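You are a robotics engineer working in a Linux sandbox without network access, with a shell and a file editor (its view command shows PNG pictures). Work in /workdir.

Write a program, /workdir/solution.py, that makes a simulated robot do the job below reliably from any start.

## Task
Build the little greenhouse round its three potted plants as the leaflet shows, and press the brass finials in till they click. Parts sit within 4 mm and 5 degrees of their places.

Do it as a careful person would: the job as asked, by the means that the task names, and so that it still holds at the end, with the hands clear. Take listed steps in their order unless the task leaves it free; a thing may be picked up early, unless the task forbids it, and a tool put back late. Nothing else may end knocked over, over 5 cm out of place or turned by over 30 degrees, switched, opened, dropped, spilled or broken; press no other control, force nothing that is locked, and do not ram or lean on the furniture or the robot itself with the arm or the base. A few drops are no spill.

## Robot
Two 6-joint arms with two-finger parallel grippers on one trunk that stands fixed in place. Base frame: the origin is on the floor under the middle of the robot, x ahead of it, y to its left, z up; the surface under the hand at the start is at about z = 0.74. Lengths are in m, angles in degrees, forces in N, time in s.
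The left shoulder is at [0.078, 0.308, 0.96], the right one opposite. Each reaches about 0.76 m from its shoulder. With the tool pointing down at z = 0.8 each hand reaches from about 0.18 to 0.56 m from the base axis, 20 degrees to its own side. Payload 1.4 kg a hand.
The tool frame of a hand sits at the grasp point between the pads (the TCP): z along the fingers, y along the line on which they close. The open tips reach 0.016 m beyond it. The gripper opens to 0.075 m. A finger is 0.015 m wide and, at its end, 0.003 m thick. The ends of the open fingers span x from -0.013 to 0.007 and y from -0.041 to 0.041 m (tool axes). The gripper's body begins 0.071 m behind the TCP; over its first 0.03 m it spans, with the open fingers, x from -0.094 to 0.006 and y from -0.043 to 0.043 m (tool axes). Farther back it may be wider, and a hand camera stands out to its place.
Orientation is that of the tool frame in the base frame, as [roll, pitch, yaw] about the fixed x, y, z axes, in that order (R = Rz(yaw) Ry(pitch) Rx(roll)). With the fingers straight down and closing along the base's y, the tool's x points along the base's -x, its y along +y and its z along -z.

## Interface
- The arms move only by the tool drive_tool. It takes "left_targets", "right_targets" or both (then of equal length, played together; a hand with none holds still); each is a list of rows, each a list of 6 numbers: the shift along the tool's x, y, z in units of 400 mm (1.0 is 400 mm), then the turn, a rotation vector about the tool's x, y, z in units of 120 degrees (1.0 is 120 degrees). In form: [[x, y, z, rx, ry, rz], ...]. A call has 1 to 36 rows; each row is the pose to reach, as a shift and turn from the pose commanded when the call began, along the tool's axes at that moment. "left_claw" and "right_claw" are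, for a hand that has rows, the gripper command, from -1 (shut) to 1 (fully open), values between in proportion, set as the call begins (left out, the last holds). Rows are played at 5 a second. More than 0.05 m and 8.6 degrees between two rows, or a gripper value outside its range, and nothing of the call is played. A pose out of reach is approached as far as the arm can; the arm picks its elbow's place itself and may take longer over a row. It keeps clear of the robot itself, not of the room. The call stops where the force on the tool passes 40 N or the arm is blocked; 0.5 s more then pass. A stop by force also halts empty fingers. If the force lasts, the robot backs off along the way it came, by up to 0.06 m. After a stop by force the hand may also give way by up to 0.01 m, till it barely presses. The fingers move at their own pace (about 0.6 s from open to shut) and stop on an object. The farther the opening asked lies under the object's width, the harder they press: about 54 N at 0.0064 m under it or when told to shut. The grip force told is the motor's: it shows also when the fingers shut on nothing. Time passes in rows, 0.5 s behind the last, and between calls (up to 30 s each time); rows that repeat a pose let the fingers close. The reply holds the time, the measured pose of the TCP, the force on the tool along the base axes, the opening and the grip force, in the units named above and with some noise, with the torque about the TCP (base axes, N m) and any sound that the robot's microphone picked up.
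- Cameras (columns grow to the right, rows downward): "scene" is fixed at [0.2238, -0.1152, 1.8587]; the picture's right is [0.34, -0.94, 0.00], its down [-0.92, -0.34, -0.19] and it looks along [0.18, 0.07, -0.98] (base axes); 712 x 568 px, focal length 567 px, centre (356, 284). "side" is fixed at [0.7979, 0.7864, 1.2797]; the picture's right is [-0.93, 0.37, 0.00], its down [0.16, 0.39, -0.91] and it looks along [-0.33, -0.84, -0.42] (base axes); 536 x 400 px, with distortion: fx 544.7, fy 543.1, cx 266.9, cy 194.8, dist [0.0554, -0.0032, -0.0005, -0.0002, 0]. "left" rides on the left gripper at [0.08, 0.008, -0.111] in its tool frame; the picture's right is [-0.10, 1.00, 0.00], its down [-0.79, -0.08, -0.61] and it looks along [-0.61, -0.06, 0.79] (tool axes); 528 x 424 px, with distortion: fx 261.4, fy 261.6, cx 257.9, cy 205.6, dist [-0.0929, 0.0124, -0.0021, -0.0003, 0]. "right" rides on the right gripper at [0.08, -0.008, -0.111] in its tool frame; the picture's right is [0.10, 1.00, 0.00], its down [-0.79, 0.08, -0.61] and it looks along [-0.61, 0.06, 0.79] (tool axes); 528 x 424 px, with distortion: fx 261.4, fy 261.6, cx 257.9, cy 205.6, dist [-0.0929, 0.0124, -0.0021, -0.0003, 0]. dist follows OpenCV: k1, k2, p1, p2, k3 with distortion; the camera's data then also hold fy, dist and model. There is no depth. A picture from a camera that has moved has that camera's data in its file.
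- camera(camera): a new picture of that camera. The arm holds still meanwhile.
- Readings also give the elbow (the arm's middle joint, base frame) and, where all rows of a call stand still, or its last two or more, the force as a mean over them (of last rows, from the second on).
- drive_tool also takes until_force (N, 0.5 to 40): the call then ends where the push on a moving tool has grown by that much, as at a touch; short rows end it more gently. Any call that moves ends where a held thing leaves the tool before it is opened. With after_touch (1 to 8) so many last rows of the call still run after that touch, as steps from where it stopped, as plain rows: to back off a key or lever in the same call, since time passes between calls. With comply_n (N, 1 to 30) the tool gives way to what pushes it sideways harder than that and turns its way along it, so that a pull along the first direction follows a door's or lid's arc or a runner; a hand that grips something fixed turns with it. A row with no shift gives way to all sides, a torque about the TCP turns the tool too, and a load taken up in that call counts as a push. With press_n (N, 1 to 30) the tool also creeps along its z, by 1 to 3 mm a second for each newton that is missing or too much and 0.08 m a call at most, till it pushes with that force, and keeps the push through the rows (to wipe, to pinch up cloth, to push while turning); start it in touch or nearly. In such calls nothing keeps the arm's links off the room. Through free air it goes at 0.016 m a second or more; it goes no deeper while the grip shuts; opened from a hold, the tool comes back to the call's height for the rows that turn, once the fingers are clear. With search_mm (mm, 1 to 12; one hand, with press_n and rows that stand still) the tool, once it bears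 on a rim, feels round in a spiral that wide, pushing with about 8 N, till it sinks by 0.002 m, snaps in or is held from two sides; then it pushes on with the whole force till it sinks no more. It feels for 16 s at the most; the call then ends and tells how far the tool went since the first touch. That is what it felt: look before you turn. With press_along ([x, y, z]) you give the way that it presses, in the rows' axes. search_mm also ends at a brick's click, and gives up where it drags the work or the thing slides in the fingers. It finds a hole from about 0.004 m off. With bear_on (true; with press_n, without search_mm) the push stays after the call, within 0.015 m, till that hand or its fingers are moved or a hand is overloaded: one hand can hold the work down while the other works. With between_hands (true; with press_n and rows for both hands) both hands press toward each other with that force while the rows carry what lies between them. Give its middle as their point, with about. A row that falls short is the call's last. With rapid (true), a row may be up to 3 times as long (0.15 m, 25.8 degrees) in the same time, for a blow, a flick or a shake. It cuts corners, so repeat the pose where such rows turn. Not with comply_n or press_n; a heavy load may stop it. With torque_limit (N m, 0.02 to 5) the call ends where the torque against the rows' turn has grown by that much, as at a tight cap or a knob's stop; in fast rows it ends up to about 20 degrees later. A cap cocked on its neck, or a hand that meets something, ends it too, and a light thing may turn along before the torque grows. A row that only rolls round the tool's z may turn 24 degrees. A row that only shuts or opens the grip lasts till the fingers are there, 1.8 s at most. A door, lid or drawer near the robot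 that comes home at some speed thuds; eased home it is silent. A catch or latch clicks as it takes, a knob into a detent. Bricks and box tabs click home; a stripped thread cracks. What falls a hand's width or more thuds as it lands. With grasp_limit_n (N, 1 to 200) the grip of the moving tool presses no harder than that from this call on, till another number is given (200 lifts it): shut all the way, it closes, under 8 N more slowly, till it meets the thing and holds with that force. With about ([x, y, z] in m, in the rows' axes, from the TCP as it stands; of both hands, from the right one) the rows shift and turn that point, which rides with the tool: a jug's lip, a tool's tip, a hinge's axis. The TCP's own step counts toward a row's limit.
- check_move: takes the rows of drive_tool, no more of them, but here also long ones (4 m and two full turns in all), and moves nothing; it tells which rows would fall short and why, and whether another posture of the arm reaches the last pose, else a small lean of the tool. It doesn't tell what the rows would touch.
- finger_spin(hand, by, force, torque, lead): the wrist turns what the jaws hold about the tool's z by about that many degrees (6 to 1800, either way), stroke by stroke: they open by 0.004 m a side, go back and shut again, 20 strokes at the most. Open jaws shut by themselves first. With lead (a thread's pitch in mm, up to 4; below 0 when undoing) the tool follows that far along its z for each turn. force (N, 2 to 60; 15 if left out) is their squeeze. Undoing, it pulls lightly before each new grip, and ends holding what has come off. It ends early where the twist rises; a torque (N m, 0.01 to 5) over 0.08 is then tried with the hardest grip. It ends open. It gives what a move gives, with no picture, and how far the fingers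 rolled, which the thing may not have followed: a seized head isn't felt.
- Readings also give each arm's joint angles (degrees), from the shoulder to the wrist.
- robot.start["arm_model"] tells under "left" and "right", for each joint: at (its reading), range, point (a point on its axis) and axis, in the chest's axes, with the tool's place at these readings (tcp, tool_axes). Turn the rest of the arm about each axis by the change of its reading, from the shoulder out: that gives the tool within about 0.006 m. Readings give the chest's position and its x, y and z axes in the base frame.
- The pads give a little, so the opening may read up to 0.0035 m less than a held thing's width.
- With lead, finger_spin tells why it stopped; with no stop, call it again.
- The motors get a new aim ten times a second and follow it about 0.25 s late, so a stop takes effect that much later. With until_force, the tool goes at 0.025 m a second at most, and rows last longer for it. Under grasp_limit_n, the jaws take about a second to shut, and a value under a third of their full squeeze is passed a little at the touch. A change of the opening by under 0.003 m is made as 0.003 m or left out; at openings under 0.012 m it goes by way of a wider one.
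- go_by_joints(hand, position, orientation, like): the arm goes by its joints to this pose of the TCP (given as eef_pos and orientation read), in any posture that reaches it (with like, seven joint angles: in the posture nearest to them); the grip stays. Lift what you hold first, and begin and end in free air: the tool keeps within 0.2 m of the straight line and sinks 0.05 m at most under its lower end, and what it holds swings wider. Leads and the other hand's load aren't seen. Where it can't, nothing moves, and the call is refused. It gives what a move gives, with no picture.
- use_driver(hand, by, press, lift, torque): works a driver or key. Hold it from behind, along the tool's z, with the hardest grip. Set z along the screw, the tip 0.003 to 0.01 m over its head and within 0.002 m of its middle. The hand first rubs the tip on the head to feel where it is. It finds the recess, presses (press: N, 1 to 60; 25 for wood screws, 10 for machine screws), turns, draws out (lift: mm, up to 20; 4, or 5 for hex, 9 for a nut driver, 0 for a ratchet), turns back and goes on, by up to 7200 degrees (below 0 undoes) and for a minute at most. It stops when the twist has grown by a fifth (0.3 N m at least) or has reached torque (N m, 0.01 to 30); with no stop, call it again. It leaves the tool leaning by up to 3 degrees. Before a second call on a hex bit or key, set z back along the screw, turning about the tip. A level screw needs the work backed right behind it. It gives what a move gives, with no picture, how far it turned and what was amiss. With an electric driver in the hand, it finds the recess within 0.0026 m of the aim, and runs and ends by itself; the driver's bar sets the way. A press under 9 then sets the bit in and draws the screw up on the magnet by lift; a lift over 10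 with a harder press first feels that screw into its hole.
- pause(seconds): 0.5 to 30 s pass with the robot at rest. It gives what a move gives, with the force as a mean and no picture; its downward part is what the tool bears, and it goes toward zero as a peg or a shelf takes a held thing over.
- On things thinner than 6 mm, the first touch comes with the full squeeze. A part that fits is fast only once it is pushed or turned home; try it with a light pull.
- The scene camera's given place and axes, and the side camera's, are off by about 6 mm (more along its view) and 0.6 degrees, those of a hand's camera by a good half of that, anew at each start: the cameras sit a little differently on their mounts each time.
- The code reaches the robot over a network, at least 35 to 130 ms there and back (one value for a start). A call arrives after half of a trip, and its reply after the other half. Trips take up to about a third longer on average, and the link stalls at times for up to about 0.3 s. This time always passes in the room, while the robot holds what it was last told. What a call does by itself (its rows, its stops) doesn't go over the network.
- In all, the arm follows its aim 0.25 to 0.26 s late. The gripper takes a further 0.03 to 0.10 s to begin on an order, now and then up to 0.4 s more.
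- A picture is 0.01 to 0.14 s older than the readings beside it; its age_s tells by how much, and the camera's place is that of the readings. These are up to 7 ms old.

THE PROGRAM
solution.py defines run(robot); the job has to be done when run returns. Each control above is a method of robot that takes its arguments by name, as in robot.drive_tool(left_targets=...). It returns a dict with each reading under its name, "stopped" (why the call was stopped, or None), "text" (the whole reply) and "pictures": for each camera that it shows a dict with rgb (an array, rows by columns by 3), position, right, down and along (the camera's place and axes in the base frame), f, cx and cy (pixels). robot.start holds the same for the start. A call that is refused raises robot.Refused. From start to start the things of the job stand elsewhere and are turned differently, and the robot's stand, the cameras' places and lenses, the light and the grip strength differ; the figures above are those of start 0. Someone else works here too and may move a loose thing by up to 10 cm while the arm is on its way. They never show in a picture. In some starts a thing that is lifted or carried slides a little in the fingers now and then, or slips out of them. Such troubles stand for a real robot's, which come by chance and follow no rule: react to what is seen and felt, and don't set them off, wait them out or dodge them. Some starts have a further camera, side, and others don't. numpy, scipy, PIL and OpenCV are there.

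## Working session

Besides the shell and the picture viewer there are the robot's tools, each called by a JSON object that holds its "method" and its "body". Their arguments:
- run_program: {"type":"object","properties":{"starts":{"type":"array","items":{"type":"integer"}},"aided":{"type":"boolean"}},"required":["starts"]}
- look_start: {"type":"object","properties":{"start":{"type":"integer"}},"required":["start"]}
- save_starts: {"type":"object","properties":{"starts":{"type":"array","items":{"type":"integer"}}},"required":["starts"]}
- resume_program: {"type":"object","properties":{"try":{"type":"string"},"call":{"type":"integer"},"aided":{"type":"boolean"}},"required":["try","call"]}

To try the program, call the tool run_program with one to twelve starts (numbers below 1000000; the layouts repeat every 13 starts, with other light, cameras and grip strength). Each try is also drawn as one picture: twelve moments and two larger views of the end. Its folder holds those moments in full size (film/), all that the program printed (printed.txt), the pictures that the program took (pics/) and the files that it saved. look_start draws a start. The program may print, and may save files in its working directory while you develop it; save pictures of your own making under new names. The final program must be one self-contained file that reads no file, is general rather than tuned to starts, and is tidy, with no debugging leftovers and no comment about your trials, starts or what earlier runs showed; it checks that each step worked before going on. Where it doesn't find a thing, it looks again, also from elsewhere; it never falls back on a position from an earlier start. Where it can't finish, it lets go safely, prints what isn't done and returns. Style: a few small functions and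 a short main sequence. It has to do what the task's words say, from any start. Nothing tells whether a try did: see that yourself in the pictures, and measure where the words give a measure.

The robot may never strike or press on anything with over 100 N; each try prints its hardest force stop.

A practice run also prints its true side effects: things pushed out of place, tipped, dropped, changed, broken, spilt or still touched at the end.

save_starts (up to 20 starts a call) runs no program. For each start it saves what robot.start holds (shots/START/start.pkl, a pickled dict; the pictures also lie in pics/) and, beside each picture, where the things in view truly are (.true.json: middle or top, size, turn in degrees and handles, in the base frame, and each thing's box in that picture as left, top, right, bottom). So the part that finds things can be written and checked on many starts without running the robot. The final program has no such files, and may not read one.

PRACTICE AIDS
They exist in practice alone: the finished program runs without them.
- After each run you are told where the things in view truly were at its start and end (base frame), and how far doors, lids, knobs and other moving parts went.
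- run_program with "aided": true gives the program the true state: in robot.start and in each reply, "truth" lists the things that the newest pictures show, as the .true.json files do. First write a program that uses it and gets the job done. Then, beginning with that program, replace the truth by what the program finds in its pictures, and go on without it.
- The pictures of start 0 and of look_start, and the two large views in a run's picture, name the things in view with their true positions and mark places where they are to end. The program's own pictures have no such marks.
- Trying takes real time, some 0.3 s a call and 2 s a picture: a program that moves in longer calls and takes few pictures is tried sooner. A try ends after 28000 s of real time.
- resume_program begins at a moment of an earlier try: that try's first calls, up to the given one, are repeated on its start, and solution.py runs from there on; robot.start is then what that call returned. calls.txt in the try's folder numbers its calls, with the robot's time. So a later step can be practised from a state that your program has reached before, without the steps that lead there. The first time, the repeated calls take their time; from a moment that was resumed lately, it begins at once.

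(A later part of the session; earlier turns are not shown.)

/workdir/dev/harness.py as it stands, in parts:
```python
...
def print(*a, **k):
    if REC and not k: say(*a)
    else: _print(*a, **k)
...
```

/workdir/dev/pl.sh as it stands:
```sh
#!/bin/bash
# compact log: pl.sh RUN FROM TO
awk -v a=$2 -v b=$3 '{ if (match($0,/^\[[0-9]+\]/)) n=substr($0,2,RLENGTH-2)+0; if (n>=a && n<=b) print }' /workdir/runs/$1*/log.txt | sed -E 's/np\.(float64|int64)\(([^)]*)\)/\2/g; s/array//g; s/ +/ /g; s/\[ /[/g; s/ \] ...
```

{"method": "run_program", "body": {"starts": [13,14,15,22]}}

```text
start 13: the program ran to its end; ended at 3879 s after 2416 calls; force stops 0; side effects: none; picture: runs/029_start13/film.png
truly, at the start (base frame, m): small aloe pot middle [0.428, -0.05, 0.778], turned -70.0 degrees; small moss pot middle [0.546, 0.198, 0.778], turned 32.0 degrees; small houseleek pot middle [0.428, -0.193, 0.778], turned -149.0 degrees; corner post middle [0.66, 0.25, 0.816], turned -90.0 degrees; corner post middle [0.6, 0.25, 0.816], turned -90.0 degrees; corner post middle [0.54, 0.25, 0.816], turned -90.0 degrees; corner post middle [0.48, 0.25, 0.816], turned -90.0 degrees; wide pane middle [0.67, 0.11, 0.798], turned -90.0 degrees; narrow pane middle [0.566, 0.11, 0.798], turned -90.0 degrees; wide pane middle [0.618, 0.11, 0.798], turned -90.0 degrees; narrow pane middle [0.514, 0.11, 0.798], turned -90.0 degrees; eaves frame middle [0.625, -0.37, 0.755], turned -90.0 degrees; ridge bar middle [0.447, -0.475, 0.758], turned 0.0 degrees; gable middle [0.455, 0.11, 0.776], turned -90.0 degrees; roof pane middle [0.495, -0.34, 0.758], turned -90.0 degrees; gable middle [0.395, 0.11, 0.776], turned -90.0 degrees
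truly, at the end (base frame, m): small aloe pot middle [0.541, -0.049, 0.799], turned -95.0 degrees; small moss pot middle [0.535, -0.097, 0.799], turned 10.0 degrees; small houseleek pot middle [0.511, -0.14, 0.794], turned 170.0 degrees; corner post middle [0.501, -0.01, 0.82], turned -98.0 degrees; corner post middle [0.592, -0.023, 0.82], turned -98.0 degrees; corner post middle [0.479, -0.169, 0.82], turned 172.0 degrees; corner post middle [0.57, -0.181, 0.82], turned 172.0 degrees; wide pane middle [0.49, -0.089, 0.819], turned 82.0 degrees; narrow pane middle [0.525, -0.176, 0.819], turned 172.0 degrees; wide pane middle [0.581, -0.102, 0.819], turned 82.0 degrees; narrow pane middle [0.547, -0.017, 0.819], turned -8.0 degrees; eaves frame middle [0.536, -0.096, 0.876], turned -98.0 degrees; ridge bar middle [0.451, -0.102, 0.755], turned -99.0 degrees; gable middle [0.403, 0.035, 0.752], turned -99.0 degrees; roof pane middle [0.49, -0.336, 0.758], turned -88.0 degrees; gable middle [0.546, -0.031, 0.899], turned -8.0 degrees
the wide does not show in the hand.
[407] A setback: the wide is out of reach.
[509] A setback: the fingers do not get round the wide.
[545] A setback: the fingers do not get round the wide.
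[579] A setback: the fingers do not get round the wide.
[696] A setback: the wide does not go in.
[831] REPLY drive_tool stopped in row 8 (left hand): the arm was blocked; the commanded pose is now the measured one None
[874] A setback: the fingers do not get round the wide.
[1658] A setback: the gable does not go in.
[1755] A setback: the gable does not go in.
[1813] A setback: the gable is not where it was seen.
[1942] REPLY drive_tool stopped in row 9 (right hand): the arm was blocked (hand on something outside); the commanded pose is now the measured one Non
[1951] A setback: the finial does not go in.
[1952] REPLY drive_tool None thud
[1962] A setback: something is in the way of laying the finial down.
[2018] A setback: the finial does not go in.
[2040] A setback: the finial does not show in the hand.
[2085] REPLY drive_tool stopped in row 14 (right hand): the arm was blocked (hand on something outside); the commanded pose is now the measured one No
[2091] A setback: the finial does not go in.
[2139] REPLY drive_tool stopped in row 11 (right hand): the arm was blocked (hand on something outside); the commanded pose is now the measured one No
[2147] A setback: the finial does not go in.
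[2186] REPLY drive_tool stopped in row 17 (right hand): the arm was blocked; the commanded pose is now the measured one None
[2193] REPLY drive_tool stopped in row 17 (right hand): the arm was blocked; the commanded pose is now the measured one None
[2199] A setback: the finial does not go in.
[2234] REPLY drive_tool stopped in row 17 (right hand): the arm was blocked; the commanded pose is now the measured one None
[2241] REPLY drive_tool stopped in row 17 (right hand): the arm was blocked; the commanded pose is now the measured one None
[2247] A setback: the finial does not go in.
[2273] REPLY drive_tool stopped in row 6 (right hand): the arm was blocked; the commanded pose is now the measured one None
[2279] REPLY drive_tool stopped in row 5 (right hand): the arm was blocked; the commanded pose is now the measured one None
[2285] REPLY drive_tool stopped in row 16 (right hand): the arm was blocked; the commanded pose is now the measured one None
[2291] A setback: the finial does not go in.
[2359] A setback: the finial is out of reach.
[2412] FAILED
[2414] END 15 t=3879 real=3088

start 14: the program ran to its end; ended at 1949 s after 1334 calls; force stops 0; side effects: none; picture: runs/029_start14/film.png
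truly, at the start (base frame, m): small aloe pot middle [0.343, -0.107, 0.778], turned -30.0 degrees; small moss pot middle [0.261, 0.081, 0.778], turned -154.0 degrees; small houseleek pot middle [0.302, -0.008, 0.778], turned 85.0 degrees; corner post middle [0.56, 0.35, 0.816], turned -90.0 degrees; corner post middle [0.5, 0.35, 0.816], turned -90.0 degrees; corner post middle [0.44, 0.35, 0.816], turned -90.0 degrees; corner post middle [0.38, 0.35, 0.816], turned -90.0 degrees; wide pane middle [0.57, 0.21, 0.798], turned -90.0 degrees; narrow pane middle [0.466, 0.21, 0.798], turned -90.0 degrees; wide pane middle [0.518, 0.21, 0.798], turned -90.0 degrees; narrow pane middle [0.414, 0.21, 0.798], turned -90.0 degrees; eaves frame middle [0.525, -0.27, 0.755], turned -90.0 degrees; ridge bar middle [0.347, -0.375, 0.758], turned 0.0 degrees; gable middle [0.355, 0.21, 0.776], turned -90.0 degrees; roof pane middle [0.395, -0.24, 0.758], turned -90.0 degrees; gable middle [0.295, 0.21, 0.776], turned -90.0 degrees
truly, at the end (base frame, m): small aloe pot middle [0.461, 0.033, 0.799], turned -14.0 degrees; small moss pot middle [0.459, -0.014, 0.799], turned 144.0 degrees; small houseleek pot middle [0.46, -0.064, 0.799], turned -49.0 degrees; corner post middle [0.415, 0.065, 0.82], turned 180.0 degrees; corner post middle [0.507, 0.065, 0.82], turned 180.0 degrees; corner post middle [0.415, -0.095, 0.82], turned -180.0 degrees; corner post middle [0.507, -0.095, 0.82], turned 180.0 degrees; wide pane middle [0.415, -0.015, 0.819], turned 90.0 degrees; narrow pane middle [0.462, 0.065, 0.819], turned 0.0 degrees; wide pane middle [0.507, -0.015, 0.819], turned -90.0 degrees; narrow pane middle [0.461, -0.095, 0.819], turned 0.0 degrees; eaves frame middle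 [0.461, -0.015, 0.876], turned 90.0 degrees; ridge bar middle [0.462, -0.015, 0.921], turned 90.0 degrees; gable middle [0.462, 0.051, 0.899], turned 0.0 degrees; roof pane middle [0.501, -0.016, 0.916], turned -90.0 degrees; gable middle [0.462, -0.081, 0.899], turned -180.0 degrees
[500] A setback: the wide does not go in.
[601] A setback: the wide no longer shows.
[1112] A setback: the finial is out of reach.
[1126] A setback: the finial is out of reach.
[1141] A setback: the finial is out of reach.
[1288] A setback: the roof is not where it was seen.
[1334] END 19 t=1949 real=1504

start 15: the program ran to its end; ended at 1672 s after 1006 calls; force stops 0; side effects: none; picture: runs/029_start15/film.png
truly, at the start (base frame, m): small aloe pot middle [0.392, -0.155, 0.778], turned -53.0 degrees; small moss pot middle [0.378, -0.072, 0.778], turned 31.0 degrees; small houseleek pot middle [0.297, -0.145, 0.778], turned -144.0 degrees; corner post middle [0.61, 0.25, 0.816], turned -90.0 degrees; corner post middle [0.55, 0.25, 0.816], turned -90.0 degrees; corner post middle [0.49, 0.25, 0.816], turned -90.0 degrees; corner post middle [0.43, 0.25, 0.816], turned -90.0 degrees; wide pane middle [0.62, 0.11, 0.798], turned -90.0 degrees; narrow pane middle [0.516, 0.11, 0.798], turned -90.0 degrees; wide pane middle [0.568, 0.11, 0.798], turned -90.0 degrees; narrow pane middle [0.464, 0.11, 0.798], turned -90.0 degrees; eaves frame middle [0.651, -0.421, 0.755], turned -10.0 degrees; ridge bar middle [0.276, -0.294, 0.749], turned 96.0 degrees; gable middle [0.405, 0.11, 0.776], turned -90.0 degrees; roof pane middle [0.492, -0.321, 0.758], turned 81.0 degrees; gable middle [0.345, 0.11, 0.776], turned -90.0 degrees
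truly, at the end (base frame, m): small aloe pot middle [0.464, -0.146, 0.791], turned 142.0 degrees; small moss pot middle [0.501, -0.176, 0.799], turned 67.0 degrees; small houseleek pot middle [0.509, -0.222, 0.799], turned -103.0 degrees; corner post middle [0.441, -0.106, 0.82], turned -170.0 degrees; corner post middle [0.533, -0.089, 0.82], turned -78.0 degrees; corner post middle [0.47, -0.263, 0.82], turned -170.0 degrees; corner post middle [0.561, -0.247, 0.82], turned -170.0 degrees; wide pane middle [0.616, -0.11, 0.75], turned -86.0 degrees; narrow pane middle [0.496, 0.053, 0.799], turned -90.0 degrees; wide pane middle [0.515, -0.146, 0.809], turned -59.0 degrees; narrow pane middle [0.444, 0.053, 0.799], turned -90.0 degrees; eaves frame middle [0.632, -0.479, 0.755], turned -10.0 degrees; ridge bar middle [0.269, -0.297, 0.749], turned 90.0 degrees; gable middle [0.387, 0.053, 0.776], turned -90.0 degrees; roof pane middle [0.473, -0.378, 0.758], turned 81.0 degrees; gable middle [0.327, 0.053, 0.776], turned -90.0 degrees
[293] A setback: the post does not go in.
[391] A setback: the robot refuses: row 1 steps farther than a row can; nothing moved.
[521] REPLY drive_tool stopped in row 1 (right hand): the held thing left the tool; the commanded pose is now the measured one None
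[522] A setback: the wide has slipped out.
[599] REPLY drive_tool stopped in row 11 (left hand): the arm was blocked; the commanded pose is now the measured one None
[601] A setback: no clear way for the left arm.
[610] A setback: the wide does not show in the hand.
[667] A setback: the wide does not show in the hand.
[773] A setback: the wide is not where it was seen.
[830] A setback: no wide is in sight.
[887] A setback: the wide is not where it was seen.
[944] A setback: no wide is in sight.
[1001] A setback: no wide is in sight.
[1001] FAILED
[1005] END 7 t=1672 real=1198

start 22: the program ran to its end; ended at 2213 s after 1542 calls; force stops 0; side effects: none; picture: runs/029_start22/film.png
truly, at the start (base frame, m): small aloe pot middle [0.271, 0.096, 0.778], turned -54.0 degrees; small moss pot middle [0.247, -0.067, 0.778], turned -82.0 degrees; small houseleek pot middle [0.443, 0.176, 0.778], turned -101.0 degrees; corner post middle [0.56, 0.4, 0.816], turned -90.0 degrees; corner post middle [0.5, 0.4, 0.816], turned -90.0 degrees; corner post middle [0.44, 0.4, 0.816], turned -90.0 degrees; corner post middle [0.38, 0.4, 0.816], turned -90.0 degrees; wide pane middle [0.57, 0.26, 0.798], turned -90.0 degrees; narrow pane middle [0.466, 0.26, 0.798], turned -90.0 degrees; wide pane middle [0.518, 0.26, 0.798], turned -90.0 degrees; narrow pane middle [0.414, 0.26, 0.798], turned -90.0 degrees; eaves frame middle [0.525, -0.22, 0.755], turned -90.0 degrees; ridge bar middle [0.347, -0.325, 0.758], turned 0.0 degrees; gable middle [0.355, 0.26, 0.776], turned -90.0 degrees; roof pane middle [0.395, -0.19, 0.758], turned -90.0 degrees; gable middle [0.295, 0.26, 0.776], turned -90.0 degrees
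truly, at the end (base frame, m): small aloe pot middle [0.44, 0.07, 0.799], turned -73.0 degrees; small moss pot middle [0.436, 0.022, 0.799], turned 37.0 degrees; small houseleek pot middle [0.435, -0.026, 0.799], turned -88.0 degrees; corner post middle [0.397, 0.104, 0.82], turned 176.0 degrees; corner post middle [0.489, 0.097, 0.82], turned -4.0 degrees; corner post middle [0.385, -0.056, 0.82], turned 176.0 degrees; corner post middle [0.477, -0.063, 0.82], turned -94.0 degrees; wide pane middle [0.391, 0.024, 0.819], turned -94.0 degrees; narrow pane middle [0.431, -0.059, 0.819], turned -4.0 degrees; wide pane middle [0.483, 0.017, 0.819], turned -94.0 degrees; narrow pane middle [0.444, 0.101, 0.819], turned 176.0 degrees; eaves frame middle [0.437, 0.021, 0.876], turned -94.0 degrees; ridge bar middle [0.438, 0.021, 0.921], turned 86.0 degrees; gable middle [0.432, -0.045, 0.899], turned -4.0 degrees; roof pane middle [0.477, 0.018, 0.916], turned -94.0 degrees; gable middle [0.443, 0.087, 0.899], turned -4.0 degrees
[593] A setback: the narrow no longer shows.
[715] A setback: the narrow does not go in.
[904] A setback: the narrow does not go in.
[975] A setback: the narrow is not where it was seen.
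[1055] A setback: the narrow is not where it was seen.
[1357] A setback: the finial does not go in.
[1542] END 19 t=2213 real=1828
```

View /workdir/runs/029_start15/film.png

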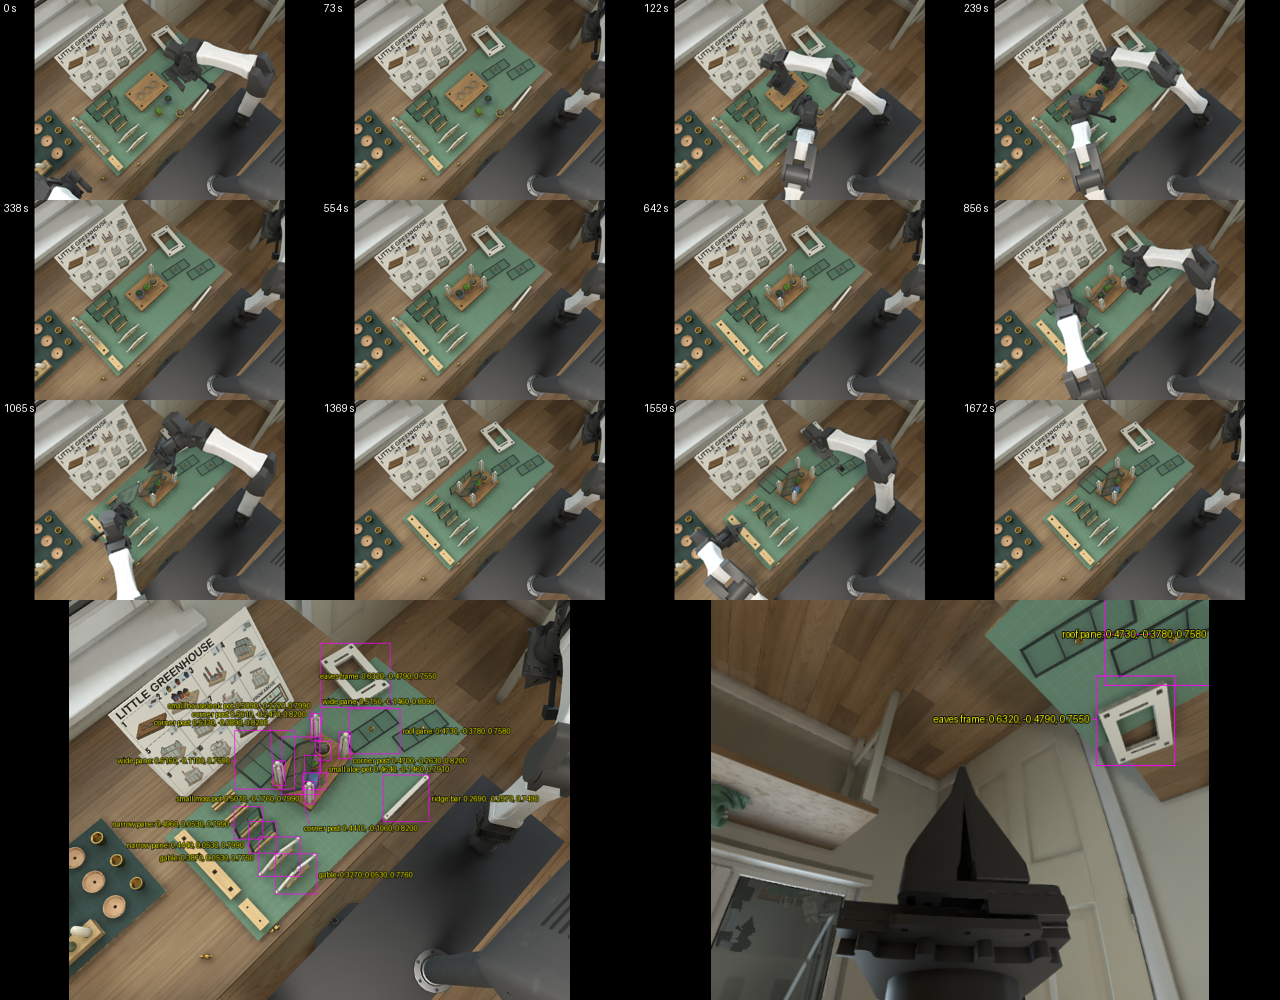

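```bash
cd /workdir && dev/pl.sh 029_start15 360 680 | cut -c1-170
```

```text
[363] look l [1.5 1.8 -0.2] r [-2.8 2. -0.2] post 0.86 [0.6 0.3 -0.2 0.2 -0.1 0]
[367] settle True 4 [-1. 0.6 -1.8] [-0.6 0.5 0.5] n 0.8 bend 43
[369] look l [0.1 0.2 0.2] r [-0.2 0.1 0] post 0.84 [0 0 0 0 0 -0.3]
[370] dip 14.0 [-1.8 1.5 -10.5] F [-2.4 1.1 1.6]
[371] dip 5.5 [0.1 0.1 -0.1] F [-2.4 1.2 2.2]
[372] dip 7.3 [0 0.1 -0.3] F [0.9 -0.3 2.]
[373] push 4.5 [-0.4 0.7 -14.1 0.6 0.5 -0.2] F [-1.8 0.1 1.] op 17.2
[374] sink True 2 [[0.0, -1.7, 10.7]] F [-1. -0.7 2.1]
[374] sink True 0 [[0.0, -1.7, -0.3]] F [-1. -0.7 2.1]
[377] look l [-0.2 -0.8 0.2] r [-0.2 0.3 -0.1] post 0.86 [0.2 -0.1 0.1 0 -0.1 -0.3]
[381] look l [-0.1 1.1 -0.6] r [-0.2 0.1 -0.1] post 0.85 [-0.3 -0.3 0.5 0 0.1 -0.7]
[381] DONE post [-0.3 0.3 0.5 0.1 0 -0.7]
[381] === 7 wide t=606 real=440
[387] stock ea 0.80 ri 0.97 ro 0.97 ro 0.96 fi 0.71 fi 0.62
[387] take ('wide', 'left', 'at', ([58.1, 225. , 0.1]), 'tilt', 30.0, 'skew', 0, ([0 , 70 , 36.9]))
[391] look l [-8.3 -0.9 2.1] wide 0.72 [0 0 0 0 0 0]
[391] A setback: the robot refuses: row 1 steps farther than a row can; nothing moved.
[394] stock ea 0.83 ri 0.97 ro 0.98 ro 0.96 fi 0.75 fi 0.63
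[394] take ('wide', 'left', 'at', ([58.1, 225. , 0.1]), 'tilt', 37.0, 'skew', 0, ([0 , 70.9, 61.3]))
[397] look l [1.5 1.2 2.8] wide 0.83 [-0.3 0 0 0 0 0]
[399] look l [0.1 -0.2 0] wide 0.64 [-0.1 0 0 0 0 0]
[401] look l [0.3 0.3 0.2] wide 0.52 [-3.7 0.3 0 0 0 1.]
[404] settle True 2 [0.5 1. 0] [0.1 0 -0.2] n 0.9 bend 39
[406] hand_over left
[412] look r [-0.4 -0.7 -0.5] l [1. 0.5 1.7] wide 0.53 [-0.6 0.6 -0.5 0.5 0.4 -0.3]
[415] look r [-0.1 0.1 0.5] l [0 -0.1 0.1] wide 0.51 [-0.1 -0.5 0.7 -0.3 0 0]
[418] look r [0.3 -0.4 -0.2] l [0.2 0 0.1] wide 0.53 [0 0 0 0 0 0]
[420] settle True 1 [0.3 -1. 0.9] [0.1 0.2 0.1] n 0.8 bend 53
[425] set_in_place ('right', 'opening', 2.0, 'tilt', 67.0, 'drop', 0.0)
[427] blur [1.17, 1.36, 1.83] 0.7s
[431] look r [-2.2 -1.1 -6.1] l [0.2 0.3 -0.3] wide 0.61 [-1.6 -0.6 -0.4 0.3 -0.1 0.4]
[445] settle False 14 [-2.1 0.9 -5.8] [0.5 -0.1 0] n 2.5 bend 13
[447] look r [1.1 -0.1 1.5] l [0.1 -0.1 -0.5] wide 0.60 [0.1 0.2 -0.3 -0.1 -0.1 -0.2]
[461] settle False 14 [0.7 -0.8 2.3] [-0.6 -1.6 -0.3] n 1.5 bend 7
[463] look r [-1.2 -2.9 -3.9] l [0.1 0.3 -0.3] wide 0.59 [0.1 -0.3 0 0.1 -0.1 0]
[470] settle True 7 [0 0.2 2.3] [0 -0.9 0.2] n 0.8 bend 14
[472] look r [0 1. 0.3] l [1.1 1.5 -0.3] wide 0.60 [0 0.1 0 -0.1 0.1 -0.1]
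[486] settle False 14 [4.2 -1.8 6.4] [-0.1 -2.5 0.1] n 5.3 bend 12
[488] look r [1.7 -1.3 2.2] l [1.4 2.1 -1.] wide 0.60 [0 0 0 0 0 0]
[489] dip 7.9 [0 1. -15.7] F [-3.2 -1.5 0.8]
[493] settle True 4 [0 0.6 1.7] [0.5 -1. -0.2] n 0.9 bend 19
[495] look r [-1.4 1. -4.] l [-0.2 -0.2 0.5] wide 0.60 [-0.2 0.1 -0.1 -0.1 0.1 0]
[509] settle False 14 [1.3 -0.1 0.9] [0.4 -1.2 -0.1] n 1.7 bend 20
[511] look r [0.9 -0.6 0.8] l [0.7 0.8 0.1] wide 0.60 [0 0 0.1 -0.1 0 0]
[512] dip 12.3 [0.9 0.9 -10.4] F [-1.8 -2.1 1.9]
[517] push 2.0 [-5.5 -0.2 -22.9 -2.3 2.5 0] F [-5.8 0.6 -0.5] op 3.4
[517] sink True 4 [[6.7, 4.2, 0.5], [6.6, 4.4, 7.3]] F [-5.8 0.6 -0.5]
[519] look r [-0.4 0.6 -2.2] l [-0.2 -0.4 -0.1] wide 0.59 [0.6 7.5 2.7 4.3 -0.7 -0.1]
[521] REPLY drive_tool stopped in row 1 (right hand): the held thing left the tool; the commanded pose is now the measured one None
[522] A setback: the wide has slipped out.
[522] peer (['wide'], ([3.2, -0.2]))
[525] look r [0.4 -0.5 2.4] 
[526] search eye ['wide'] []
[531] search scene camera ['wide'] []
[531] peer (['wide'], ([-180., 420]))
[534] look l [0.5 -1.5 0.5] 
[535] search eye ['wide'] []
[535] peer (['wide'], ([10., 420]))
[538] look l [-0.4 -0.6 0.1] 
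[539] search eye ['wide'] []
[539] peer (['wide'], ([-180., 270]))
[542] look l [0.2 -0.2 0.7] 
[543] search eye ['wide'] []
[543] peer (['wide'], ([10., 270]))
[546] look l [-0.3 -1. 0.4] 
[547] search eye ['wide'] []
[547] peer (['wide'], ([-180., 120]))
[550] look l [0.6 -0.1 0] 
[551] search eye ['wide'] []
[551] peer (['wide'], ([10., 120]))
[554] look l [-0.2 -0.6 0.5] 
[555] search eye ['wide'] []
[555] peer (['wide'], ([-180., -30]))
[558] look r [5.1 -1.6 -0.7] 
[559] search eye ['wide'] []
[559] peer (['wide'], ([10., -30]))
[562] look r [-0.8 0.6 2.4] 
[563] search eye ['wide'] []
[563] peer (['wide'], ([-180., -180]))
[566] look r [3.5 0.9 0.2] 
[567] search eye ['wide'] []
[567] peer (['wide'], ([10., -180]))
[570] look r [1.1 -0.2 -0.2] 
[571] search eye ['wide'] []
[571] peer (['wide'], ([-180., -330]))
[574] look r [-2.3 -1.1 -1.5] 
[575] search eye ['wide'] []
[575] peer (['wide'], ([10., -330]))
[578] look r [-2.4 2.8 -0.8] 
[579] search eye ['wide'] []
[579] stock ea 0.80 ri 0.97 ro 0.96 ro 0.96 fi 0.75 fi 0.60
[579] take ('wide', 'left', 'at', ([109.8, 224.9, 0.3]), 'tilt', 75.0, 'skew', -4, ([0 , 7.7, 97.1]))
[582] look l [0.5 1.7 -0.2] wide 0.68 [0.1 0 0.1 0.1 0.1 0.3]
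[584] look l [0.2 0.3 -0.6] wide 0.91 [0.2 0.1 -0.1 -0.2 0 -0.1]
[586] look l [-0.2 -0.2 -0.5] wide 0.97 [0.1 0.1 -0.2 -0.3 -0.1 0]
[588] look l [0.7 0.4 0.8] wide 0.87 [0.1 0.1 0 -0.1 0 0.1]
[590] look l [-0.2 0 -0.4] wide 0.91 [0 0.1 0 0 0 -0.1]
[594] settle True 3 [-0.2 -0.1 -0.2] [-1.6 -0.1 -0.4] n 0.8 bend 27
[597] set_in_place ('left', 'opening', 2.6, 'tilt', 74.0, 'drop', 0.009)
[599] REPLY drive_tool stopped in row 11 (left hand): the arm was blocked; the commanded pose is now the measured one None
[601] A setback: no clear way for the left arm.
[601] set_in_place ('left', 'opening', 2.2, 'tilt', 74.0, 'drop', 0.009)
[604] blur [1.22, 1.53, 2.77] 0.6s
[608] look lLOST [0.8 0.3 3.3 -0.2 -0.5 0.1] r [2.4 0.1 5.9] wide 0.39 [1.2 -8.7 2.6 -3.9 3.1 -1.9]
[610] look lLOST [0.3 0.3 -0.2 0 0 0.1] r [-0.1 0.1 0] wide 0.40 [0.1 0.2 0 0.1 0 0.1]
[610] A setback: the wide does not show in the hand.
[610] set_in_place ('left', 'opening', 2.0, 'tilt', 70.0, 'drop', 0.009)
[615] blur [1.56, 1.98, 4.16] 0.6s
[619] look lLOST [-1.4 -2. -0.6 0.1 -0.1 -0.2] rLOST [2. -0.7 2.8 0.2 -0.4 -0.3] wide 0.64 [-0.6 6. -10.2 3.1 -3.3 1.8]
[619] hand_over left
[628] look rLOST [-0.2 0.3 -0.5 -0.1 0 0.1] lLOST [-0.6 -0.5 0 0 0 -0.1] wide 0.52 [0.9 5.1 -0.1 1.3 0.2 0.4]
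[631] look rLOST [0 0 -0.1 0 0 0] lLOST [-0.3 -0.2 0 0 0 -0.1] wide 0.51 [0.1 0.3 -0.3 -0.2 0 0]
[634] look rLOST [-0.1 0.4 0 0 0 0.1] lLOST [-0.5 -0.5 0.2 0 0 -0.1] wide 0.50 [0 0.2 -0.1 0.1 0 0]
[635] settle True 0 [0.1 -0.1 -1.1] [-0.1 0.1 -0.1] n 0.6 bend 90
[640] hand_over right
[646] look lLOST [-0.1 0.1 -0.6 0.1 0.1 0] rLOST [-0.3 0.5 0.5 0.1 -0.1 0.2] wide 0.65 [2.2 -4. -2.6 -1.3 0.1 0]
[649] look lLOST [0.2 0.4 -0.2 0.1 0.1 0.1] rLOST [-0.1 -0.1 0 0 0 0] wide 0.65 [0.1 0.1 -0.2 0.1 0 0.1]
[652] look lLOST [0.3 0.4 -0.4 0.1 0 0.1] rLOST [0 -0.1 0.2 0 0 0] wide 0.64 [0 -0.4 0.2 -0.1 0 0]
[654] settle True 1 [0.3 0.6 -0.8] [-0.6 1.2 0.1] n 0.7 bend 96
[659] hand_over left
[665] look r [3.7 -2.2 -0.2] lLOST [0.1 -0.2 1.1 -0.1 0 0] wide 0.35 [0 0 0 0 0 0]
[667] look rLOST [-0.2 0.2 -0.1 0 0 0] lLOST [0 -0.3 0.6 -0.1 0 0] wide 0.34 [0 0 0 0 0 0]
[667] A setback: the wide does not show in the hand.
[667] hand_over left
[674] look rLOST [-0.6 0.7 -0.4 0 0 0.1] lLOST [0.3 -0.2 0.9 -0.1 -0.1 0] wide 0.43 [-1.4 -2.4 7.7 1.2 0.3 0.7]
[677] look rLOST [-0.1 0.2 0 0 0 0] lLOST [0 -0.2 0 0 0 0] wide 0.44 [0.1 -0.1 0.4 0 0 0.1]
[680] look rLOST [0.1 -0.5 0 0 0.1 -0.1] lLOST [0.1 0.5 -0.4 0.1 0 0.1] wide 0.51 [0 0.3 -0.5 -0.2 -0.1 0.1]
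```

```bash
cd /workdir && cat dev/m.py; python dev/m.py 029_start15 590 608 610 619; grep -E "^(59[4-9]|60[0-5]|61[0-7]) " runs/029_start15/calls.txt | cut -c1-120
```

```text
"""montage of saved look overlays: m.py RUN N..."""
import sys,glob,cv2,numpy as np
run=glob.glob('/workdir/runs/'+sys.argv[1]+'*')[0];ims=[]
for n in sys.argv[2:]:
    im=cv2.imread(f'{run}/look{int(n):04d}.jpg')
    for k in range(im.shape[1]//1056):
        t=cv2.resize(im[:,k*1056:(k+1)*1056],None,fx=.7,fy=.7,interpolation=cv2.INTER_AREA);cv2.putText(t,n,(5,25),0,.8,(0,255,255),2);ims.append(t)
ims+=[0*ims[0]]*(len(ims)%2)
cv2.imwrite('/tmp/a.jpg',np.vstack([np.hstack(ims[i:i+2]) for i in range(0,len(ims),2)]))
594 909.1 s go_by_joints
595 911.7 s drive_tool
596 913.8 s drive_tool
597 914.8 s drive_tool
598 916.9 s drive_tool
599 919.6 s drive_tool
600 920.5 s go_by_joints
601 921.2 s go_by_joints
602 923.3 s drive_tool
603 926.7 s drive_tool
604 927.5 s go_by_joints
605 932.4 s drive_tool
610 940.4 s camera
611 947.9 s drive_tool
612 952.9 s drive_tool
613 953.7 s go_by_joints
614 955.5 s drive_tool
615 956.2 s go_by_joints
616 963.9 s drive_tool
617 964.7 s go_by_joints
```

View /tmp/a.jpg

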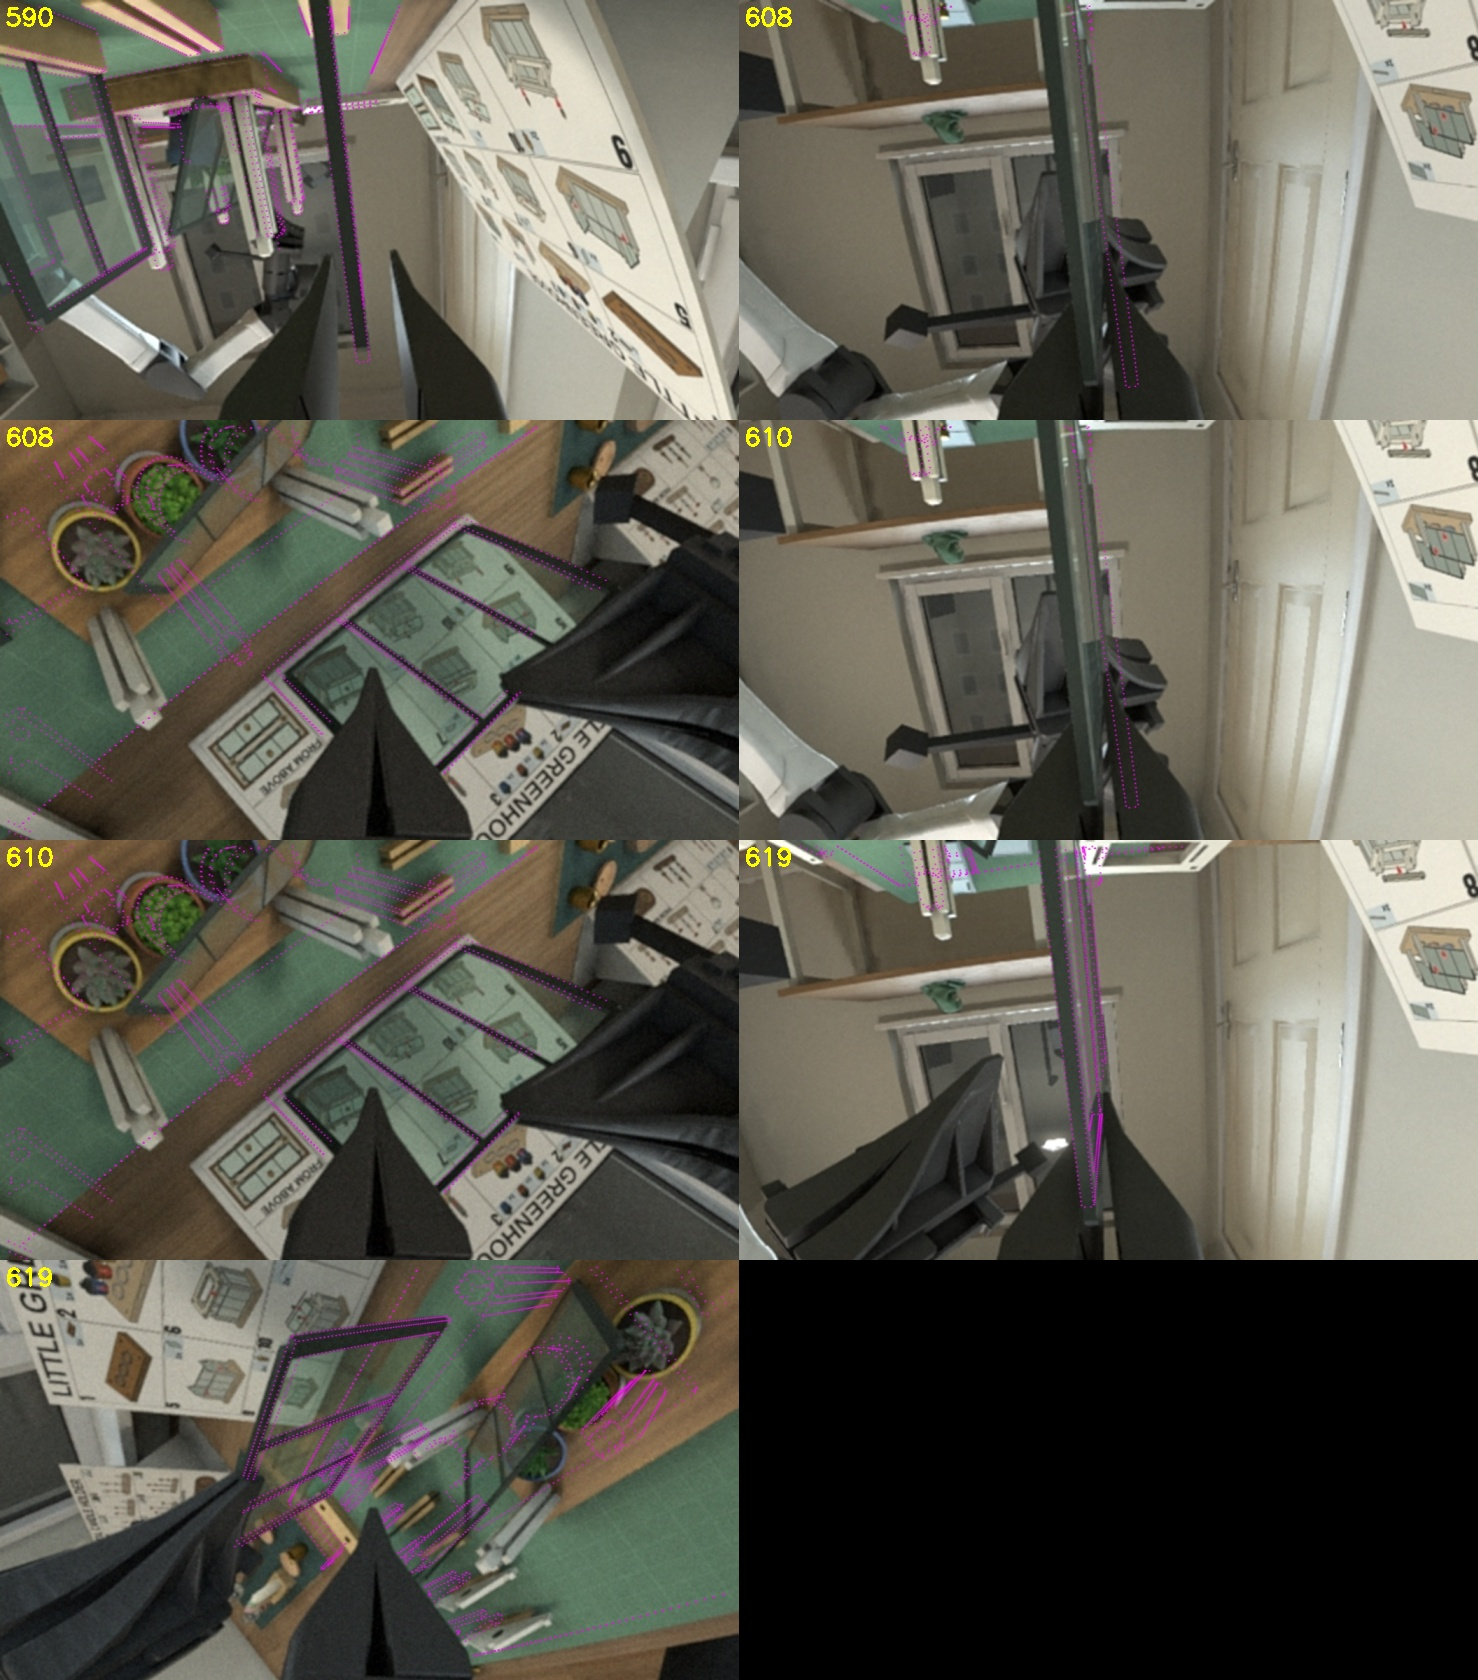

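```bash
cd /workdir && cat > dev/lg.py <<'EOF'
"""lg.py RUN FROM TO hand: compact call log"""
import sys,glob,pickle,numpy as np
np.set_printoptions(precision=1,suppress=True,linewidth=200)
run=glob.glob('/workdir/runs/'+sys.argv[1]+'*')[0];h=sys.argv[4]
for n,name,k,r in pickle.load(open(run+'/log.pkl','rb')):
    if int(sys.argv[2])<=n<=int(sys.argv[3]) and (k.get('hand')==h or h+'_targets' in k):
        print(n,name[:5],len(k.get(h+'_targets',[])),np.array(r[h+'_eef_pos'])*1000,np.delete(r[h+'_joint angles'],2),'F',r[h+'_force'],'%.1f'%(r[h+'_opening']*1000),(r['stopped'] or '')[:40])
EOF
python dev/lg.py 029_start15 591 605 left; python dev/lg.py 029_start15 432 461 right;  python dev/lg.py 029_start15 509 521 right; ls runs/029_start15/film
```

```text
591 drive 3 [624.1 115.4 847. ] [  3.8  72.2  40.9  40.3  17.1 -64.4] F [-2.3, 0.0, 1.3] 24.0 
592 go_by 0 [625.6 113.7 844.9] [  4.1  72.2  40.9  40.   18.4 -64.5] F [2.4, -0.2, 0.1] 24.0 
593 go_by 0 [625.9 113.  843.7] [  4.3  72.2  40.9  40.1  18.9 -64.6] F [2.3, -1.1, -0.4] 24.0 
594 go_by 0 [624.8 113.9 843.4] [  4.2  72.1  41.   40.5  18.8 -64.9] F [-0.3, -0.1, -0.5] 24.0 
595 drive 6 [623.4 112.9 843.8] [  4.1  72.   41.5  40.4  18.1 -65.2] F [5.5, 2.0, 0.5] 2.8 
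596 drive 8 [622.1 113.9 856.6] [  4.5  72.4  35.9  48.3  20.4 -67.2] F [-0.3, -1.7, -8.8] 2.8 
597 drive 2 [622.4 113.9 857.1] [  4.5  72.2  36.3  48.   20.4 -67.2] F [6.6, -0.6, -8.2] 2.6 
598 drive 7 [620.2 111.5 857.7] [  5.   74.   31.3  53.7  22.1 -70. ] F [-5.4, -3.6, -8.6] 2.4 
599 drive 16 [605.8  30.7 866.4] [ 16.6  68.   35.1  46.4  41.7 -51.4] F [-4.6, -5.7, -5.5] 2.6 stopped in row 11 (left hand): the arm w
600 go_by 0 [604.7  30.  865.2] [ 16.4  68.   36.   45.7  39.9 -52.9] F [4.9, -0.2, 1.3] 2.2 
601 go_by 0 [605.6  30.4 865.5] [ 16.3  68.   35.9  45.6  39.9 -52.9] F [2.2, 0.4, 1.7] 2.2 
602 drive 7 [605.5  36.9 896.7] [ 15.7  69.8  25.1  55.8  39.5 -54.6] F [-1.1, 0.2, -1.0] 2.0 
603 drive 14 [ 555.7 -113.3  992.8] [ 28.2  64.1  28.1  32.2  31.8 -30.4] F [-1.9, 1.3, 0.0] 2.0 
604 go_by 0 [ 556.4 -113.1  993.9] [ 28.2  63.9  28.5  31.8  31.8 -30.3] F [0.5, 0.2, -0.7] 2.0 
432 go_by 0 [568.6 -92.9 989.1] [  8.   59.2  28.5  74.   24.4 -71.2] F [-2.2, -1.2, -0.6] 2.0 
433 go_by 0 [568.2 -92.  986.7] [  8.1  59.   29.4  73.3  24.3 -70.8] F [-1.6, -1.4, 0.1] 2.0 
434 go_by 0 [568.2 -92.2 986.8] [  8.   58.9  29.7  73.   24.2 -70.3] F [0.8, -0.3, -0.9] 2.0 
435 go_by 0 [567.7 -92.3 986.4] [  8.   58.6  30.4  72.8  24.  -70.7] F [-0.2, -0.4, -1.1] 2.0 
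436 go_by 0 [567.3 -92.  986.1] [  8.   58.4  30.9  72.5  24.  -70.7] F [0.7, -1.4, 0.3] 2.0 
437 go_by 0 [568.4 -92.5 986.6] [  8.   59.2  29.2  73.3  24.  -70.7] F [-1.8, -0.1, -3.5] 2.0 
438 go_by 0 [568.6 -92.2 986.9] [  8.   59.6  28.5  73.8  23.9 -70.9] F [-1.0, -0.5, -1.3] 2.0 
439 go_by 0 [569.1 -92.  987.3] [  8.   60.1  27.3  74.4  23.8 -70.9] F [-2.3, -0.2, -2.5] 2.2 
440 go_by 0 [569.1 -91.9 987.3] [  8.   60.2  27.2  74.5  23.8 -70.9] F [-1.8, 0.1, -1.3] 2.2 
441 go_by 0 [567.5 -91.9 985.6] [  7.9  60.1  28.   74.7  23.4 -71.8] F [-4.0, -0.4, -2.2] 2.2 
442 go_by 0 [566.3 -89.4 991.7] [  8.3  61.1  24.5  76.9  23.5 -71.5] F [-2.4, 0.0, -0.9] 2.2 
443 go_by 0 [567.1 -88.6 989.8] [  8.2  59.4  28.6  73.9  23.  -72. ] F [-3.5, -0.1, -0.7] 2.2 
444 go_by 0 [566.1 -89.7 988.2] [  8.2  59.2  29.1  74.1  23.3 -72.1] F [-4.0, 0.7, -2.0] 2.2 
445 go_by 0 [566.3 -90.4 991. ] [  8.2  60.6  25.6  76.3  23.8 -71.4] F [-3.3, -0.4, -1.6] 2.2 
448 go_by 0 [567.  -90.3 988.4] [  7.9  60.4  27.1  74.9  22.6 -71.1] F [-3.6, -1.1, 1.0] 2.2 
449 go_by 0 [567.  -90.9 987.7] [  7.9  61.6  24.9  76.5  22.6 -71.1] F [2.7, -1.0, 0.7] 2.2 
450 go_by 0 [565.7 -91.6 986.3] [  7.9  60.6  27.   75.7  22.9 -71.4] F [2.1, -0.2, 0.8] 2.2 
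451 go_by 0 [566.3 -93.5 981.8] [  7.7  62.   25.1  77.1  22.8 -71.2] F [-2.9, 0.0, -1.6] 2.2 
452 go_by 0 [567.9 -90.7 987.6] [  8.   62.3  23.3  77.4  23.  -71.8] F [3.3, -1.7, -0.9] 2.2 
453 go_by 0 [567.5 -90.4 988.6] [  8.1  61.4  24.7  76.7  23.4 -71.9] F [4.4, -2.2, 1.4] 2.2 
454 go_by 0 [564.9 -89.7 985.6] [  8.3  62.8  22.2  78.9  24.  -71.9] F [3.4, -1.2, 2.7] 2.2 
455 go_by 0 [565.1 -87.9 981.9] [  8.4  63.6  21.6  79.   23.4 -71.7] F [1.1, -2.1, 0.2] 2.2 
456 go_by 0 [566.  -92.6 989.3] [  7.9  63.4  20.4  80.3  23.3 -73. ] F [-0.5, -0.3, -2.0] 2.2 
457 go_by 0 [565.4 -92.5 986.9] [  7.6  62.5  23.5  78.5  21.9 -72.3] F [-1.0, -1.8, 1.0] 2.2 
458 go_by 0 [566.5 -91.5 987.6] [  7.8  63.4  21.3  79.3  22.6 -72.2] F [1.6, -1.7, 1.6] 2.2 
459 go_by 0 [566.5 -90.2 986.3] [  8.1  64.   20.   79.9  23.3 -72.1] F [0.3, -2.4, 1.1] 2.2 
460 go_by 0 [565.8 -89.4 989.3] [  8.3  63.7  19.5  80.1  23.9 -71.8] F [-2.6, -1.6, -1.7] 2.2 
461 go_by 0 [566.3 -92.7 982. ] [  7.6  64.3  20.9  79.9  22.1 -72.4] F [2.5, -1.2, 0.3] 2.2 
509 go_by 0 [565.4 -90.3 969.8] [  8.1  59.1  33.3  71.6  23.1 -72. ] F [4.4, -1.6, 0.8] 2.2 
512 drive 6 [565.8 -89.1 958.9] [  8.1  61.4  31.5  72.6  22.7 -72.4] F [-1.8, -2.1, 1.9] 2.2 
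513 drive 6 [565.5 -89.2 956.9] [  8.1  61.2  32.4  72.1  22.7 -72.3] F [-1.8, -1.4, 1.6] 2.8 
514 drive 4 [563.2 -93.1 941.2] [  7.8  57.   43.9  63.7  23.3 -71.1] F [2.8, -0.6, -0.8] 2.8 
515 drive 4 [563.9 -89.9 940.5] [  8.1  56.1  46.2  61.2  22.8 -71.6] F [6.4, -5.3, 1.0] 2.8 
516 drive 3 [564.5 -89.7 939.4] [  8.2  55.4  47.4  59.9  23.5 -71.6] F [6.9, -3.1, 1.7] 2.8 
517 drive 15 [558.2 -90.1 915.3] [  8.7  57.1  48.3  61.   25.5 -72. ] F [-5.8, 0.6, -0.5] 3.4 
520 drive 15 [537.4 -87.7 929.6] [ 10.1  64.8  27.8  83.7  28.6 -75.1] F [0.9, -0.3, -0.8] 5.8 
521 drive 2 [526.5 -90.2 928.6] [ 10.   63.9  29.9  85.7  28.6 -74.8] F [-0.7, 0.0, -0.4] 0.0 stopped in row 1 (right hand): the held 
00_0s.png
01_73s.png
02_122s.png
03_239s.png
04_338s.png
05_554s.png
06_642s.png
07_856s.png
08_1065s.png
09_1369s.png
10_1559s.png
11_1672s.png
```

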